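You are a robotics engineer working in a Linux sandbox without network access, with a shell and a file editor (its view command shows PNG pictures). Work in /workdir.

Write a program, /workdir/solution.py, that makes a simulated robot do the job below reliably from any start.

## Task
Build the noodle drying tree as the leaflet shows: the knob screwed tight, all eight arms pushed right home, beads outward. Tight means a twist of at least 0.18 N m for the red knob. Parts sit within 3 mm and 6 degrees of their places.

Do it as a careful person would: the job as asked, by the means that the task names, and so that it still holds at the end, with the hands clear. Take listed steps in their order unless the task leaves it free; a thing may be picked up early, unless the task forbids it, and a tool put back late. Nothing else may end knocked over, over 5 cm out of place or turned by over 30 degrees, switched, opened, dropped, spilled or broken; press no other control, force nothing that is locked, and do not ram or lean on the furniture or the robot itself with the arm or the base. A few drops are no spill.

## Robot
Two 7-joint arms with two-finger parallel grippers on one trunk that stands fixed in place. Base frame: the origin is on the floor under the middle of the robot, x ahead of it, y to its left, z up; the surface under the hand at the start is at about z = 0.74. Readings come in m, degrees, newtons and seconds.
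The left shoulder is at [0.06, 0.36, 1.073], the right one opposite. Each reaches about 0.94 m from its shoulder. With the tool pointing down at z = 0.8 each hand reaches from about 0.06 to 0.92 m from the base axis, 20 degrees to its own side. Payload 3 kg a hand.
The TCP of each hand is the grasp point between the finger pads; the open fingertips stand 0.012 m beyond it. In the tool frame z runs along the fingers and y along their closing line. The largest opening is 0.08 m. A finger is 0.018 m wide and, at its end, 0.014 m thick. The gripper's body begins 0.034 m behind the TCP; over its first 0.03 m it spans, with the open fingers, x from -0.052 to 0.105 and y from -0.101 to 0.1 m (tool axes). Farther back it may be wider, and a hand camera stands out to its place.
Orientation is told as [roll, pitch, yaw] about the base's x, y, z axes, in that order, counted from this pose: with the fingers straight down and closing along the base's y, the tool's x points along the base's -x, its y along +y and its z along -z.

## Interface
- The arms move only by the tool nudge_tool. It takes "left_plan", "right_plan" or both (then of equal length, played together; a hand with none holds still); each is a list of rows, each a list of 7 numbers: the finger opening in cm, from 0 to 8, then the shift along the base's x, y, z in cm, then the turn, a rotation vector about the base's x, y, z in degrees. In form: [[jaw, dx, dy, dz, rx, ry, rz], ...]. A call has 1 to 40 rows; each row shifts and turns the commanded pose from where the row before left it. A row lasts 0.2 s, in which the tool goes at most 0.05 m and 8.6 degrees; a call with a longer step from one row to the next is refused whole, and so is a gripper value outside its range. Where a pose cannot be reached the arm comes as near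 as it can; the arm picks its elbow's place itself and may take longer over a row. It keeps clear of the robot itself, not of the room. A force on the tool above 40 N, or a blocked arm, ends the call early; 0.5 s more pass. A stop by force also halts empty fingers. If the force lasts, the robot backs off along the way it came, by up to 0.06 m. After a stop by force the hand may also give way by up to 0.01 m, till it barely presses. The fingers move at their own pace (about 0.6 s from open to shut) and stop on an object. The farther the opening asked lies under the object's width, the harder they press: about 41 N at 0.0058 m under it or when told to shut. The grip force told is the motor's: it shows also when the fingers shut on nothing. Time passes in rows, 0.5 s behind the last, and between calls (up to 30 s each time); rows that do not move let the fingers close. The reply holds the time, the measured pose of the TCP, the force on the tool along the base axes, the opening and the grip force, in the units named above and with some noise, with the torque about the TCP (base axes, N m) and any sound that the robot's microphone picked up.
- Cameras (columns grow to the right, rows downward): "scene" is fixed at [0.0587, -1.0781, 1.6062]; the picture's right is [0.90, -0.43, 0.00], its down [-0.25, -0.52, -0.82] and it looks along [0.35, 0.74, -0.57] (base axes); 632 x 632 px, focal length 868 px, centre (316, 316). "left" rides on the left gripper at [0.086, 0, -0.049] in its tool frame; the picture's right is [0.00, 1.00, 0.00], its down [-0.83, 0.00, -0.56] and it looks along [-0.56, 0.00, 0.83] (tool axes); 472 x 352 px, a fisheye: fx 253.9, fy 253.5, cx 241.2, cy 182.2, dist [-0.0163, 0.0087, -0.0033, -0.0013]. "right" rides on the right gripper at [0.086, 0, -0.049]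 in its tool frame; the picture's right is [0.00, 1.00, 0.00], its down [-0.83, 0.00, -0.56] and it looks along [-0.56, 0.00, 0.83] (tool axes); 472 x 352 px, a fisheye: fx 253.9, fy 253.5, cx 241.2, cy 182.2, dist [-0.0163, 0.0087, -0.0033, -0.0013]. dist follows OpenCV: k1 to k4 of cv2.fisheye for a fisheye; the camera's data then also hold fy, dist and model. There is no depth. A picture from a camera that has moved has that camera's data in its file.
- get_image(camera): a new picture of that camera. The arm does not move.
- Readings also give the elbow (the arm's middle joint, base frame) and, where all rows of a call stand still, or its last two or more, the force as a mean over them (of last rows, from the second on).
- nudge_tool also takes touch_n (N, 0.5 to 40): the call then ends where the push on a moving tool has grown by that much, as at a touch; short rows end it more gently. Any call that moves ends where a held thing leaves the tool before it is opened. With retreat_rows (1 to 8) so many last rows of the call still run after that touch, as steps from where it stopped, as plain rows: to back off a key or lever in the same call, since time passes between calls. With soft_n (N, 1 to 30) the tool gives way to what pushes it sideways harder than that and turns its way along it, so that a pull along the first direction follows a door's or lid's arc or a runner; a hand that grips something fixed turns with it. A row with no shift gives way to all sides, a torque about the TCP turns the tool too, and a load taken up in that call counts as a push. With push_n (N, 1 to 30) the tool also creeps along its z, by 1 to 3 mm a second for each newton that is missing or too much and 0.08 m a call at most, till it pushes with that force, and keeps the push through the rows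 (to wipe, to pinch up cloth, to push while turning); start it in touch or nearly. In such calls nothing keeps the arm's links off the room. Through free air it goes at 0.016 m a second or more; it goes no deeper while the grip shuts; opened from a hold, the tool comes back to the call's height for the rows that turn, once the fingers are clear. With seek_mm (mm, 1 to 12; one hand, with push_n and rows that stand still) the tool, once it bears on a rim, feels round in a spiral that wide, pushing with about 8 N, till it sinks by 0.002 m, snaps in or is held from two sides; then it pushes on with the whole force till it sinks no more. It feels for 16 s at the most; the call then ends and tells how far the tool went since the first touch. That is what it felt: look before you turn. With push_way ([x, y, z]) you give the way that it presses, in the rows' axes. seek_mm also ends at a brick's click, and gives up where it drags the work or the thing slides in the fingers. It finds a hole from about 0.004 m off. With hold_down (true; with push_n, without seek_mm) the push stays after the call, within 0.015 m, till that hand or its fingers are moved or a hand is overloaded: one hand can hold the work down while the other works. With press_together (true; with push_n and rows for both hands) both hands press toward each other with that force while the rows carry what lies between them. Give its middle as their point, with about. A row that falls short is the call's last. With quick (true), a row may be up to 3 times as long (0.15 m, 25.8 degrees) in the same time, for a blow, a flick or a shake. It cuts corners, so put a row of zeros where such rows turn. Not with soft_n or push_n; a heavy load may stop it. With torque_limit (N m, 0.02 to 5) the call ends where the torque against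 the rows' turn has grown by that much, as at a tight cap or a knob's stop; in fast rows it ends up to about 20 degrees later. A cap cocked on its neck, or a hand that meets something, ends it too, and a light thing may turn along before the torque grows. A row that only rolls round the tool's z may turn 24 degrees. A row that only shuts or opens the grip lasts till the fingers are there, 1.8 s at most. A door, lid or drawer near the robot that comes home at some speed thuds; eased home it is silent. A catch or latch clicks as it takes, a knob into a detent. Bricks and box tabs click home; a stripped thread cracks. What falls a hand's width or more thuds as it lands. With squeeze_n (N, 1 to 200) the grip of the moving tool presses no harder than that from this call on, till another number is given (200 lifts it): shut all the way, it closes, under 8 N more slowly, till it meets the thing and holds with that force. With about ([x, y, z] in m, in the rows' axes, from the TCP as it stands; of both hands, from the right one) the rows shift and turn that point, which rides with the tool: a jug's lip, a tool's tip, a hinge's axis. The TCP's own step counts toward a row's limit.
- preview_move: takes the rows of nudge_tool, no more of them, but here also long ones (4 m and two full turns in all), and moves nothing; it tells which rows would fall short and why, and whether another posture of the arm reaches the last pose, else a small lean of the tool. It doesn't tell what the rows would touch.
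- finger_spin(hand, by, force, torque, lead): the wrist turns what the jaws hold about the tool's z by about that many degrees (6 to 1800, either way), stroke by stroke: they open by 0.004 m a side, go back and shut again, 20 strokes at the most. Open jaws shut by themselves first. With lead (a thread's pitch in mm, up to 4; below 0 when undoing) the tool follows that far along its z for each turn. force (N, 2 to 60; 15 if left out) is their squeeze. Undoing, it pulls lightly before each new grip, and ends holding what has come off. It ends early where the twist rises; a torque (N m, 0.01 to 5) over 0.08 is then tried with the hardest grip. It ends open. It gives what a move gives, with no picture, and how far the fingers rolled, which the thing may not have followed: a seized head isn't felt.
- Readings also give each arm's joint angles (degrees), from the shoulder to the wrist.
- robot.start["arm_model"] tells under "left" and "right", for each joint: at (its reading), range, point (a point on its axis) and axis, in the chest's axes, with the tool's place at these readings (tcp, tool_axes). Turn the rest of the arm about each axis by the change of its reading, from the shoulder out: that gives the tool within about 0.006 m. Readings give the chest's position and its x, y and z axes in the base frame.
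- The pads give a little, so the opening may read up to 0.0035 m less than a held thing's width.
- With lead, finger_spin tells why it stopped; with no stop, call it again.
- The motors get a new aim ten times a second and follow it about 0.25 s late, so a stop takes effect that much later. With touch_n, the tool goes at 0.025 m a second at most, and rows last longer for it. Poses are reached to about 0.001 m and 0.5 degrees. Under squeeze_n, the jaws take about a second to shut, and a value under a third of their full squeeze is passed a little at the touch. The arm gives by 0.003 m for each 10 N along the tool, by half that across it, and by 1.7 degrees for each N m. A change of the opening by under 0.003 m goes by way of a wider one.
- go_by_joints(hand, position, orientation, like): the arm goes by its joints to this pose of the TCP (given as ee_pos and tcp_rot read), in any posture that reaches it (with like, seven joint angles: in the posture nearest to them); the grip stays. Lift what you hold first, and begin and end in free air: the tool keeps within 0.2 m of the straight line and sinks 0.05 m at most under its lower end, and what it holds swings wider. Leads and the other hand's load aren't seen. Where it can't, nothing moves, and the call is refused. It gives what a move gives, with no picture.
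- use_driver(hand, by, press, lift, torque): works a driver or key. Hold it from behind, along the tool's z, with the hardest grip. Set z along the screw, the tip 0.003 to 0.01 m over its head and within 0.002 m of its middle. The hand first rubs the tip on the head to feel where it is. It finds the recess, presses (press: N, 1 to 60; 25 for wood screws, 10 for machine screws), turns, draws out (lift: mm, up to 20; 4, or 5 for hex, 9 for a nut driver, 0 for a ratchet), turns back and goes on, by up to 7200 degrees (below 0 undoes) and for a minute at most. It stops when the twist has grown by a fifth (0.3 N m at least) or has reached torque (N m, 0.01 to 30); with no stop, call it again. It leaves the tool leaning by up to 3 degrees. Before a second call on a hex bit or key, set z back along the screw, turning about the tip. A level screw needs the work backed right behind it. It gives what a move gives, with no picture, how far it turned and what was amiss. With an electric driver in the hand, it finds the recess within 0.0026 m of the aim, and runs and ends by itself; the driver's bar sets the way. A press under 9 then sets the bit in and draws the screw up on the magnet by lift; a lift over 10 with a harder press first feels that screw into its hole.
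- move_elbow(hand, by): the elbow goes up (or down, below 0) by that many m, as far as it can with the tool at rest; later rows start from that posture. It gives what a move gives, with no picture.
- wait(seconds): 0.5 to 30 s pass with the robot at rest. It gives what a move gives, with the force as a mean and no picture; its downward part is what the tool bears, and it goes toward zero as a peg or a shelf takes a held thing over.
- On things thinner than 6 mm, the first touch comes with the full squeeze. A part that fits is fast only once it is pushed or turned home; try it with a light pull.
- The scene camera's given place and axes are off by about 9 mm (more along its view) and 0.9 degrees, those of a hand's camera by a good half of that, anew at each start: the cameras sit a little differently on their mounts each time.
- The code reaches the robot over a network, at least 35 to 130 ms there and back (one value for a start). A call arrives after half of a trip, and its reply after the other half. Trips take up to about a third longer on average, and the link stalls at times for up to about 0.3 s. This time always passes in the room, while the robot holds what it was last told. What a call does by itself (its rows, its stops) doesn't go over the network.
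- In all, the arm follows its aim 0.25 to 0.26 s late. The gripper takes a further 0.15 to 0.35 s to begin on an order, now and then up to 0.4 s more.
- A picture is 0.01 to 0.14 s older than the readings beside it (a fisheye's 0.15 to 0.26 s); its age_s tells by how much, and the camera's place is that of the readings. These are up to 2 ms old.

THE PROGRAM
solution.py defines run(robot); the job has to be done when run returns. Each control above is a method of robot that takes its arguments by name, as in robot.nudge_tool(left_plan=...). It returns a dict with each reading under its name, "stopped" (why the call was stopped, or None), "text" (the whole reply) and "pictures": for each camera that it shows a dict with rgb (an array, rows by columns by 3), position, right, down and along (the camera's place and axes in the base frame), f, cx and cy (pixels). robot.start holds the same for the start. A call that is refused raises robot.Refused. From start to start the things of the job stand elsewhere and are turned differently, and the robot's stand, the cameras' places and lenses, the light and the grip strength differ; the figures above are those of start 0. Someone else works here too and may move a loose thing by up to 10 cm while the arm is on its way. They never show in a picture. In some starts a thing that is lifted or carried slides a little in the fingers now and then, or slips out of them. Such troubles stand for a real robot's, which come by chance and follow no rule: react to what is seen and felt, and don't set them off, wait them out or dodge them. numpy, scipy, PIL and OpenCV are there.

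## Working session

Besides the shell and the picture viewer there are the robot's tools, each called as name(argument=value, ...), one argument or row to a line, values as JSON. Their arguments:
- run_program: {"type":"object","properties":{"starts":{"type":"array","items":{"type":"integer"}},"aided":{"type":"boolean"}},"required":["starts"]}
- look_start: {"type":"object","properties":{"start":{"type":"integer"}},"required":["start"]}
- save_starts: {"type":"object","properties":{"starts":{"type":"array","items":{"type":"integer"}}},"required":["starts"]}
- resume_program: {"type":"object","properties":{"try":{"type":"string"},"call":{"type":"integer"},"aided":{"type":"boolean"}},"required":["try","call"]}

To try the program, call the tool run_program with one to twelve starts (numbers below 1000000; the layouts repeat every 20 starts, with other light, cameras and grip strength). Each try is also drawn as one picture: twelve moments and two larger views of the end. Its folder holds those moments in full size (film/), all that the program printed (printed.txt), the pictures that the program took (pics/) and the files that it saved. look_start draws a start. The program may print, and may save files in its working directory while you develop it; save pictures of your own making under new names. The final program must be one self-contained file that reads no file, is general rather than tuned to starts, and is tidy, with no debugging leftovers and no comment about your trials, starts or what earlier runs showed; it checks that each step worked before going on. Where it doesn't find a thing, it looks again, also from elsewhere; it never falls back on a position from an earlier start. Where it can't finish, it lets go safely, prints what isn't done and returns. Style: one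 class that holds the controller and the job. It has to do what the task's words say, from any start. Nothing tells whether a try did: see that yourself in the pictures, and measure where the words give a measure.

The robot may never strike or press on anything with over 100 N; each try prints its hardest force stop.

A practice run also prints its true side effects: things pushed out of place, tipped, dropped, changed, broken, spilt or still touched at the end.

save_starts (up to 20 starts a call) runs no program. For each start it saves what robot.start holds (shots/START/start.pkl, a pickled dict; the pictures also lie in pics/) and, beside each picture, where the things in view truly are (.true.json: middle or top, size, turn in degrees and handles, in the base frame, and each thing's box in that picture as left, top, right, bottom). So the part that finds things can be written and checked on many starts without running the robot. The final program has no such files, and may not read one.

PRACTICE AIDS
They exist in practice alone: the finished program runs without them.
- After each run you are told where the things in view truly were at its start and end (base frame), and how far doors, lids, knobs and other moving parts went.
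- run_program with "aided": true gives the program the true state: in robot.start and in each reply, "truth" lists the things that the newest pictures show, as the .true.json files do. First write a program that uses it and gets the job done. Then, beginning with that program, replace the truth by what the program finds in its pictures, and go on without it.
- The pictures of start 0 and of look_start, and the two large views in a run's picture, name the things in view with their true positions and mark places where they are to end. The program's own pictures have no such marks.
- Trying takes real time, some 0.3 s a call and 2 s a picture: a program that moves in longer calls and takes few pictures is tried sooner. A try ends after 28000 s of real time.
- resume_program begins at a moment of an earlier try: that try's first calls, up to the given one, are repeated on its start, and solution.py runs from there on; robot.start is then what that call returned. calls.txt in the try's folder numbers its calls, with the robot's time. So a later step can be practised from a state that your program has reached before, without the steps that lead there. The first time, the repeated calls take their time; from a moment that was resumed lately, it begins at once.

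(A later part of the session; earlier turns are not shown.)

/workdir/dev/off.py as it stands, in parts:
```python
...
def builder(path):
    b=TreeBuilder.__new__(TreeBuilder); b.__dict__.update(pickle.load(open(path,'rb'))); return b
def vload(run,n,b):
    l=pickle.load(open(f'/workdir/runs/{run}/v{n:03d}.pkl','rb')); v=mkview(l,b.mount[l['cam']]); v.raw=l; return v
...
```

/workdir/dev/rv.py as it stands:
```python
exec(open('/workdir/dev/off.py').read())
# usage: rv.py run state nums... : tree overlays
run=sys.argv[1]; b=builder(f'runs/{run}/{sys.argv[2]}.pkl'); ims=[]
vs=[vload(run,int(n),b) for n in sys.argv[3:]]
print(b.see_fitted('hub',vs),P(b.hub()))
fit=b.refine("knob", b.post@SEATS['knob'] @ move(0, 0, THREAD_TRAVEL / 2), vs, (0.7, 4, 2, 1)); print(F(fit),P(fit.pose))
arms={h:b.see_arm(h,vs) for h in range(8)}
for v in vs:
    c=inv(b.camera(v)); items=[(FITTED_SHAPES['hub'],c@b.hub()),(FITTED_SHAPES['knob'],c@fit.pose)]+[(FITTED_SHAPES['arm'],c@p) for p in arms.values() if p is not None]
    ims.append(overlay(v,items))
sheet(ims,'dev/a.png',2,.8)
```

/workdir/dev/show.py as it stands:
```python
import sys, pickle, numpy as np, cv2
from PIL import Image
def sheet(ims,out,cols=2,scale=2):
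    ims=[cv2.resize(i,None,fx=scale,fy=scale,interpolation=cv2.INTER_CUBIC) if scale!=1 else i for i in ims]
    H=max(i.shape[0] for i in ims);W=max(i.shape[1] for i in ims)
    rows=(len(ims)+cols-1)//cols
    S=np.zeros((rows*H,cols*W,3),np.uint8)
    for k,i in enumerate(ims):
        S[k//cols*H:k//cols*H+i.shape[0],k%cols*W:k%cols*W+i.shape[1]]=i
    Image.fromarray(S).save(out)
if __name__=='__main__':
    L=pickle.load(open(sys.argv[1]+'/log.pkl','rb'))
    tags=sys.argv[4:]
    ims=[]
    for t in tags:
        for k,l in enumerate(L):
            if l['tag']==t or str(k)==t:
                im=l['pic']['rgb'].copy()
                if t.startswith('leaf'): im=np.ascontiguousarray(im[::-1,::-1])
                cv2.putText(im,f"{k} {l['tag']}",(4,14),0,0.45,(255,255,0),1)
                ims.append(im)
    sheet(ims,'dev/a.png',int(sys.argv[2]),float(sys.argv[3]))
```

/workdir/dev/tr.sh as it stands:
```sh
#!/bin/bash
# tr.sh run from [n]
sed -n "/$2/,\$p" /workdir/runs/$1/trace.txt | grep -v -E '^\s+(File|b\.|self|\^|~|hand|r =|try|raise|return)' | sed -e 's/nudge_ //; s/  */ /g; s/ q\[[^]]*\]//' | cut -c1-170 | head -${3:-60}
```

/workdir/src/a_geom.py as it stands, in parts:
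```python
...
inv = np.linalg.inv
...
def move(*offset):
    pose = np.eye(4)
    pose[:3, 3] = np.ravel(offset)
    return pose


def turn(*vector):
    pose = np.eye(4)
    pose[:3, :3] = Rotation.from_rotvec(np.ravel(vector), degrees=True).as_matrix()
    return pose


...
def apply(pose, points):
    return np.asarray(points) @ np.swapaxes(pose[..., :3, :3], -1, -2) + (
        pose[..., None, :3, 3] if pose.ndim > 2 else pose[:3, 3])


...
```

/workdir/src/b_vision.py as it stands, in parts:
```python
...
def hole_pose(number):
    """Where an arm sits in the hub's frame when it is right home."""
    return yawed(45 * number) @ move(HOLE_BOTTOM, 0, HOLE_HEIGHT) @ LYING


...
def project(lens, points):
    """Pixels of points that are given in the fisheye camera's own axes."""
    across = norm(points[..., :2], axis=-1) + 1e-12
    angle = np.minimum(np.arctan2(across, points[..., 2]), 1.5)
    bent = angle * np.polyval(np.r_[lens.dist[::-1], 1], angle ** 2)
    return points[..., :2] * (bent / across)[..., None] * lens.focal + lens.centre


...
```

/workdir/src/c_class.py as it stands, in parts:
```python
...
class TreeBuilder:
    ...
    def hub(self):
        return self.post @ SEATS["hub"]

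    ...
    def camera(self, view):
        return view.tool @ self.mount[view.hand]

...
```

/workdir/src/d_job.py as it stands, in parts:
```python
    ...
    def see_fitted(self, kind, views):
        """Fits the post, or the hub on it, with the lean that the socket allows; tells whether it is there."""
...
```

```bash
cd /workdir; dev/tr.sh 021_start0 'plan_arm' 900 | grep -E "plan_arm|route|shortf|see_arm|TRUE.*|review|'touch_n': [345].5" | sed -e 's/ ([0-9.]*s)//; s/.*TRUE/   TRUE/; s/.* F\[/  F[/; s/w0[^ ]* //' | uniq | awk '/^shortfall/{printf " s%s",$2; next} /TRUE/{t=$0; next} /^see_arm/{print ""; if(t)print t; t=""; print; next} /^  F/{printf "%s",$0; next} {print}' | cut -c1-200 | grep -v '^$'; grep -E 'measure_load|see_fitted' runs/021_start0/trace.txt | sed 's/.*sup \([0-9.]*\).*/\1/' | tr '\n' ' '; N=$(ls runs/021_start0/v*.pkl | wc -l); python3 dev/rv.py 021_start0 arm8 $((N-3)) $((N-2)) $((N-1)) $N
```

```text
plan_arm right hole 0 rod 0 grip [0] rolls 0 0 cost 0.0
 s30.9  F[2.5, -0.2, -0.5] {'touch_n': 3.5} row 31 (right hand): touch  s-5.4 s-0.0 s-5.5
   TRUE hub [531. -43.] 84.0 0:-0.4/2
see_arm 0 rel [-0.04 0.51 -1.37] [-0.4 1.29]
plan_arm left hole 1 rod 0 grip [0] rolls 0 0 cost 0.0
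 s30.7  F[0.2, 0.3, 0.9] {'touch_n': 3.5} row 29 (left hand): touch  s-3.4 s0.4 s-2.7
   TRUE hub [531. -43.] 84.0 1:-0.5/2 0:-0.4/2
see_arm 1 rel [-0.07 0.24 -1.37] [-0.33 1.35]
plan_arm left hole 2 rod 0 grip [0] rolls 0 0 cost 0.0
 s30.7  F[0.8, 0.7, 0.6] {'touch_n': 3.5} row 29 (left hand): touch  s-4.5 s-0.0 s-4.2
   TRUE hub [531. -43.] 84.0 1:0.2/2 0:0.6/2 2:-0.5/2
see_arm 2 rel [-0.1 0.02 -2.38] [-0.13 1.11]
plan_arm right hole 7 rod 4 grip [0] rolls 0 0 cost 0.0
 s31.3  F[-0.5, -1.3, -0.2] {'touch_n': 3.5} row 30 (right hand): touch  s-3.4 s2.3  F[-0.1, -3.4, -1.0] {'touch_n': 4.5} row 8 (right hand): touch  s-0.1 s-7.0
   TRUE hub [533. -44.] 84.0 7:0.1/3 1:0.1/3 0:-0.5/3 2:0.4/2
see_arm 7 rel [-0.09 -0.43 -1.29] [-0.11 1.24]
plan_arm left hole 5 rod 1 grip [0] rolls 0 0 cost 0.0
 s31.3  F[-1.0, -0.2, -0.3] {'touch_n': 3.5} row 14 (left hand): touch  s16.6 s31.2  F[-1.1, -0.5, 0.9] {'touch_n': 3.5} row 12 (left hand): touch  s19.7 s30.7  F[-0.9, 0.7, -0.6] {'touch_n': 3.5} row
   TRUE hub [531. -44.] 84.0 5:0.4/2 7:0.1/2 1:0.1/2 0:-0.5/2 2:0.4/2
see_arm 5 rel [-0.08 -0.01 -0.96] [0.15 1.2 ]
plan_arm right hole 6 rod 2 grip [0] rolls 0 0 cost 0.0
 s30.8  F[1.1, -0.6, -0.4] {'touch_n': 3.5} row 30 (right hand): touch  s-4.1 s0.0 s-4.1
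   TRUE hub [531. -44.] 84.0 5:0.4/2 6:-0.6/2 7:0.1/2 1:0.1/2 0:-0.5/2 2:0.5/2
see_arm 6 rel [-0.12 -0.37 -1.95] [0.49 0.83]
plan_arm right hole 3 rod 1 grip [0] rolls 0 0 cost 0.0
route_costs r n10 worst 11.9 cost 8.3
route_costs r n66 worst 0.0 cost 0.4
 s30.8  F[0.3, 1.7, -0.7] {'touch_n': 3.5} row 32 (right hand): touch  s-5.9 s0.1 s-5.8
   TRUE hub [531. -43.] 84.0 5:1.0/2 3:0.7/2 6:0.4/2 7:0.1/2 1:-0.5/2 0:-0.4/2 2:-0.6/2
see_arm 3 rel [-0.09 0.06 -1.76] [0.13 1. ]
plan_arm right hole 4 rod 0 grip [0] rolls 0 0 cost 0.0
 s30.2  F[-1.9, 0.6, -0.3] {'touch_n': 3.5} row 30 (right hand): touch  s-4.9 s-0.1 s-4.9
   TRUE hub [531. -43.] 84.0 5:1.0/2 3:0.7/2 6:0.4/2 7:0.1/2 1:-0.5/2 0:-0.4/2 2:-0.5/2 4:0.3/2
see_arm 4 rel [-0.08 -0.38 -1.76] [0.04 1.03]
   TRUE hub [531. -43.] 84.0 5:1.0/2 3:0.7/2 6:0.4/2 7:0.1/2 1:-0.5/2 0:-0.4/2 2:-0.5/2 4:0.3/2
see_arm 0 rel [-0.32 0.35 -1.68] [2.21 1.65]
see_arm 1 rel [-0.2 -0.1 3.44] [1.28 1.88]
see_arm 2 rel [-0.43 -0.17 -0.79] [1.42 2.02]
see_arm 3 rel [-0.27 0.05 -2.56] [0.4 1.12]
see_arm 4 rel [-0.3 -0.48 -0.22] [0.02 1.77]
see_arm 5 rel [-0.5 -0.17 -0.59] [1.88 1.73]
see_arm 6 rel [-0.31 -0.4 -1.08] [0.13 1.68]
see_arm 7 rel [-0.55 -0.58 -0.68] [-0.12 1.79]
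review ['post', 'hub', 'knob'] True {0, 1, 2, 3, 4, 5, 6, 7}
0.97 0.84 1.00 0.98 0.84 0.90 0.99 0.70 0.96 0.71 0.80 0.88 0.99 0.75 0.98 0.69 0.75 0.66 0.92 0.79 0.93 0.78 0.91 0.87 0.80 0.89 0.82 0.90 0.93 0.78 0.78 0.87 0.84 1.00 0.58 0.84 0.81 0.99 0.79 0.99 0.78 0.84 0.95 0.84 0.84 0.96 0.77 0.84 0.91 0.68 True [530.6 -43.5 949.6]z[-0. -0.  1.]x-5.0
sup 0.94 sh[0.94] sc 0.19 d[ 0.18  0.43 -2.61 -0.38 -0.22  0.  ] [530.7 -43.2 988. ]z[-0.01  0.01  1.  ]x-5.0
```

View /workdir/dev/a.png

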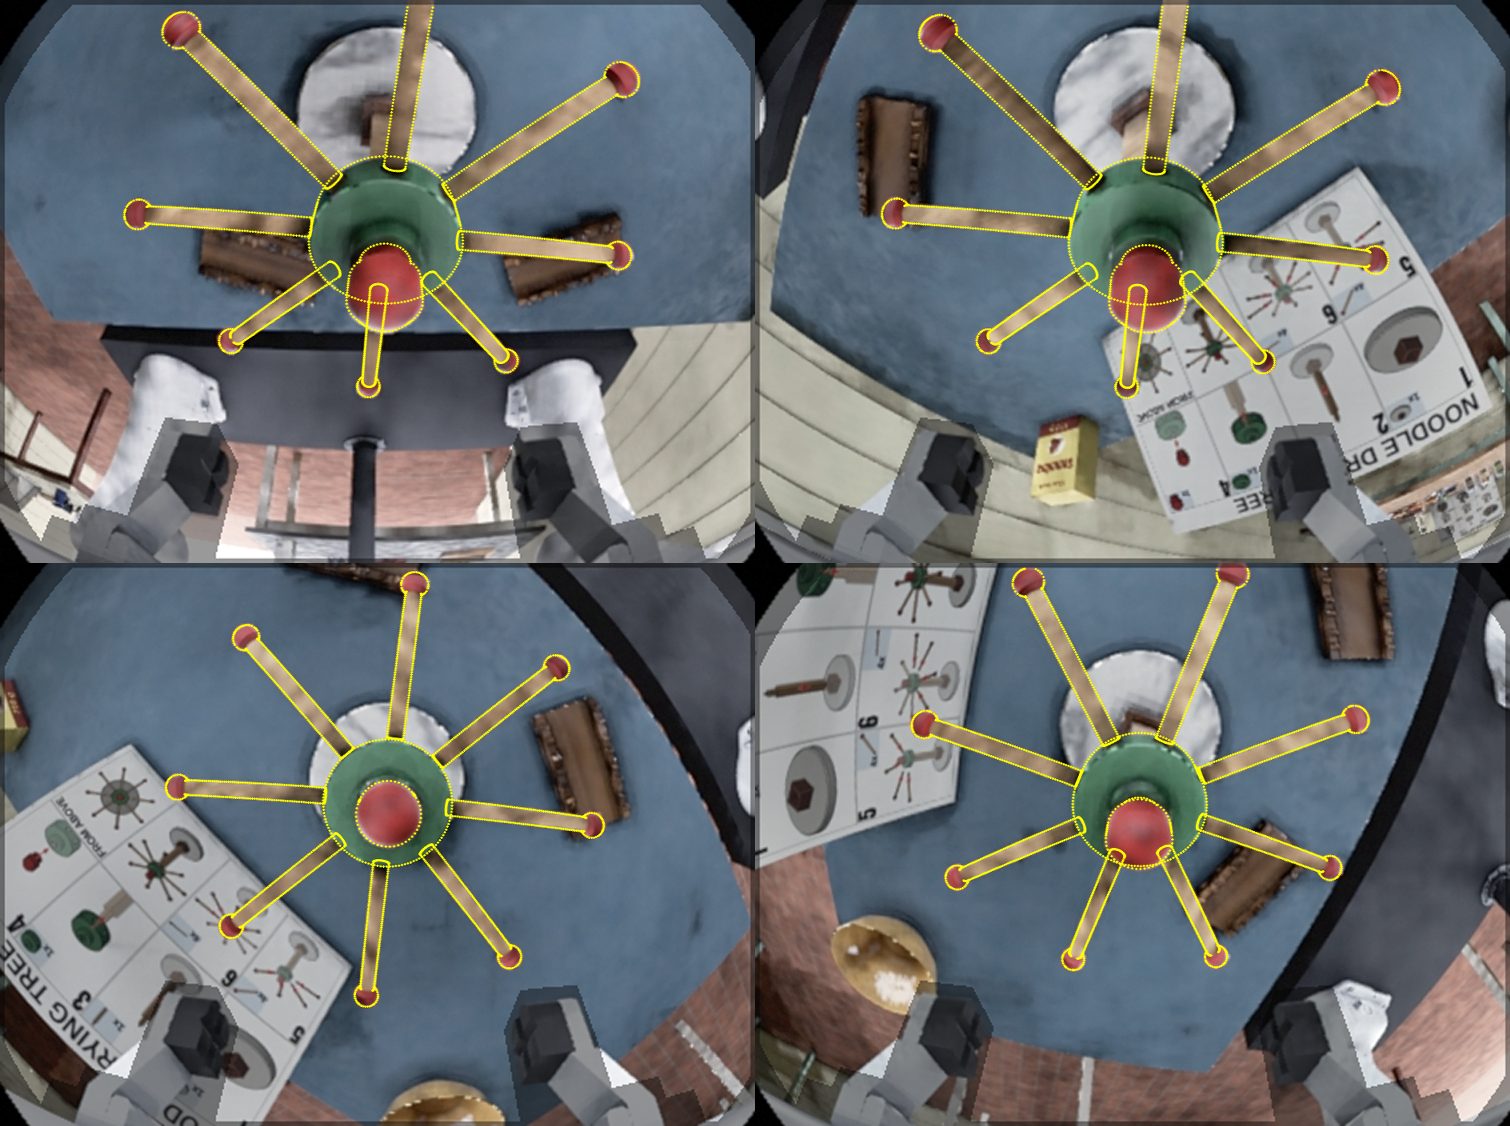

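```bash
cd /workdir; dev/tr.sh 021_start0 'hole 5 rod' 70 | sed -n '14,60p' | sed 's/ ([0-9.]*s)//; s/TRUE.*//' | cut -c1-150; cat > dev/h2.py <<'E'
exec(open('/workdir/dev/off.py').read())
run='021_start0'; b=builder(f'runs/{run}/arm8.pkl'); N=len(glob.glob(f'runs/{run}/v*.pkl'))
vs=[vload(run,n,b) for n in range(N-3,N+1)]; b.see_fitted('hub',vs); ims=[]
for v in vs:
    for h in range(8):
        p=inv(b.camera(v))@b.hub()@hole_pose(h)@move(-0.0003,0,0)@turn(0,1.7,0)
        q=project(v.lens,apply(p,[[0,0,.13]]))[0]; x,y=np.round(q).astype(int)
        im=np.pad((255*(np.clip(v.rgb,0,255)/255)**.7).astype(np.uint8),((60,60),(60,60),(0,0)))[max(0,y+40):max(0,y+40)+40,x+40:x+80]; im=cv2.resize(im,(180,180),interpolation=cv2.INTER_CUBIC)
        cv2.circle(im,tuple(np.round((q-[x-20,y-20]+.5)*4.5).astype(int).tolist()),2,(255,255,0),-1); ims.append(im)
sheet(ims,'dev/a.png',8,1)
E
python3 dev/h2.py
```

```text
see_fitted hub True sup 0.82 sh[0.82] sc 0.48 d[ 0. 0. -0. 0.11 0.11 -0. ] hub [533. -43.9 949.6]z[ 0.01 -0. 1. ]x-5.3
 #118 t753 l n17 p[ 430.8 -127.7 964. ] F[-0.1, 0.0, -0.5] w0.0088 {'touch_n': 5} 
 #120 picture 24 left drying arm in tool [10.95 -0.06 5.02] tilt 89 
measure_load arm n1 first sup 0.90 sh[0.9 nan] sc 0.16 change [-0.3 -0. -0.5][ 0.01 -0.11 -0.01]
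see_fitted hub True sup 0.93 sh[0.93] sc 0.25 d[ 0. -0. 0. -0.03 -0.05 -0. ] hub [532.9 -43.8 949.7]z[ 0.01 -0. 1. ]x-6.6
 #121 t756 l n3 p[ 435.3 -120.4 965. ] F[-0.3, 0.4, -0.6] w0.0088 {'touch_n': 6} 
 #122 t757 l n2 p[ 434.6 -121.5 964.7] F[-0.2, -0.2, 1.0] w0.0088 
shortfall 31.3
 #123 t760 l n40 p[ 446. -112.2 965.4] F[-1.0, -0.2, -0.3] w0.0088 {'touch_n': 3.5} row 14 (left hand): touch 
shortfall 16.6
 #124 t762 l n5 p[ 435.1 -120.6 964.7] F[0.1, 0.6, -0.4] w0.0088 
 #125 t763 l n2 p[ 435.5 -120.6 961.3] F[0.0, 0.3, -0.7] w0.0088 {'touch_n': 6} 
 #126 t764 l n2 p[ 435. -121.9 962.9] F[0.6, -0.9, -0.1] w0.0088 
shortfall 31.2
 #127 t767 l n40 p[ 443.8 -114.4 963.5] F[-1.1, -0.5, 0.9] w0.0088 {'touch_n': 3.5} row 12 (left hand): touch 
shortfall 19.7
 #128 t768 l n4 p[ 434.9 -122.2 963. ] F[-0.1, -0.5, 0.4] w0.0088 
 #129 t769 l n2 p[ 435.7 -122.6 966. ] F[0.1, 0.2, -0.9] w0.0088 {'touch_n': 6} 
 #130 t770 l n2 p[ 434.1 -121.8 967.1] F[0.3, 0.1, -0.1] w0.0088 
 #131 t771 l n2 p[ 434.9 -120.9 966.8] F[-0.5, -0.2, 0.3] w0.0088 
shortfall 30.7
 #132 t778 l n40 p[462.5 -98.5 966. ] F[-0.9, 0.7, -0.6] w0.0088 {'touch_n': 3.5} row 31 (left hand): touch 
shortfall -4.8
 #134 picture 25 left drying arm in tool [10.05 -0.53 5.77] tilt 90 
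see_fitted hub True sup 0.78 sh[0.78] sc 0.53 d[ 0.01 0.01 0.01 -1.32 0.76 -0. ] hub [535.8 -39.9 949.6]z[0.03 0.02 1. ]x-6.6
shortfall 0.4
shortfall -4.8
 #135 t780 l n4 p[ 460.7 -100.1 966.2] F[-1.0, -0.1, 0.2] w0.0088 
 #136 t782 l n4 p[ 460.8 -100.1 966.2] F[-0.3, -0.1, -0.9] w0.0221 
 #137 t784 l n7 p[ 449.1 -110.7 1013.5] F[0.8, -0.3, 1.0] w0.0221 
 #139 picture 26 left drying arm in tool [ 3.61 -1.66 56.56] tilt 92 
see_fitted hub True sup 0.78 sh[0.78] sc 0.61 d[-0.01 0. -0.01 -0.09 -0.58 0. ] hub [531. -43.3 949.7]z[ 0. -0. 1.]x-6.6
see_arm 5 rel [-0.08 -0.01 -0.96] [0.15 1.2 ]
fit_arm DONE arm 5 call 139
plan_arm right hole 6 rod 2 grip [0] rolls 0 0 cost 0.0
 #140 t792 l n22 p[ 360.5 502.1 1140.4] F[0.7, 0.5, -0.2] w0.0221 
 #141 t800 r n32 p[342.6 95. 826.2] F[-1.2, -0.2, -0.3] w0.0219 
 #143 picture 27 right drying arm in tool [-10.96 -2.35 63.4 ] tilt 90 
refine arm sup 0.95 sh[0.94 1. ] sc 0.26 d[ 0. -0.03 0.01 -0. -0. -0.04] [266.2 122.4 762.5]z[ 0.93 -0.36 0. ]x-21.5
 #144 t803 r n8 p[341. 96.8 794.5] F[-0.3, -0.3, 0.4] w0.0219 {'touch_n': 6} 
 #145 t804 r n2 p[341.7 94.3 794.7] F[0.6, 0.2, -1.1] w0.0219 
 #146 t805 r n2 p[342.3 93. 794.8] F[-0.3, -0.2, -0.3] w0.0219 
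 #147 t807 r n9 p[342.6 92.6 766.1] F[-0.3, 0.2, -0.1] w0.0219 {'touch_n': 5} 
 #148 t809 r n4 p[342.6 92.7 766.1] F[-0.3, -0.1, -0.5] w0.009 
 #149 t811 r n7 p[342.5 92.3 806. ] F[0.5, -0.3, 0.2] w0.009 
 #150 t816 r n22 p[ 515.6 -177.5 1040.8] F[0.3, 0.1, -0.5] w0.009 
 #152 picture 28 right drying arm in tool [10.78 -0.14 6.86] tilt 90 
```

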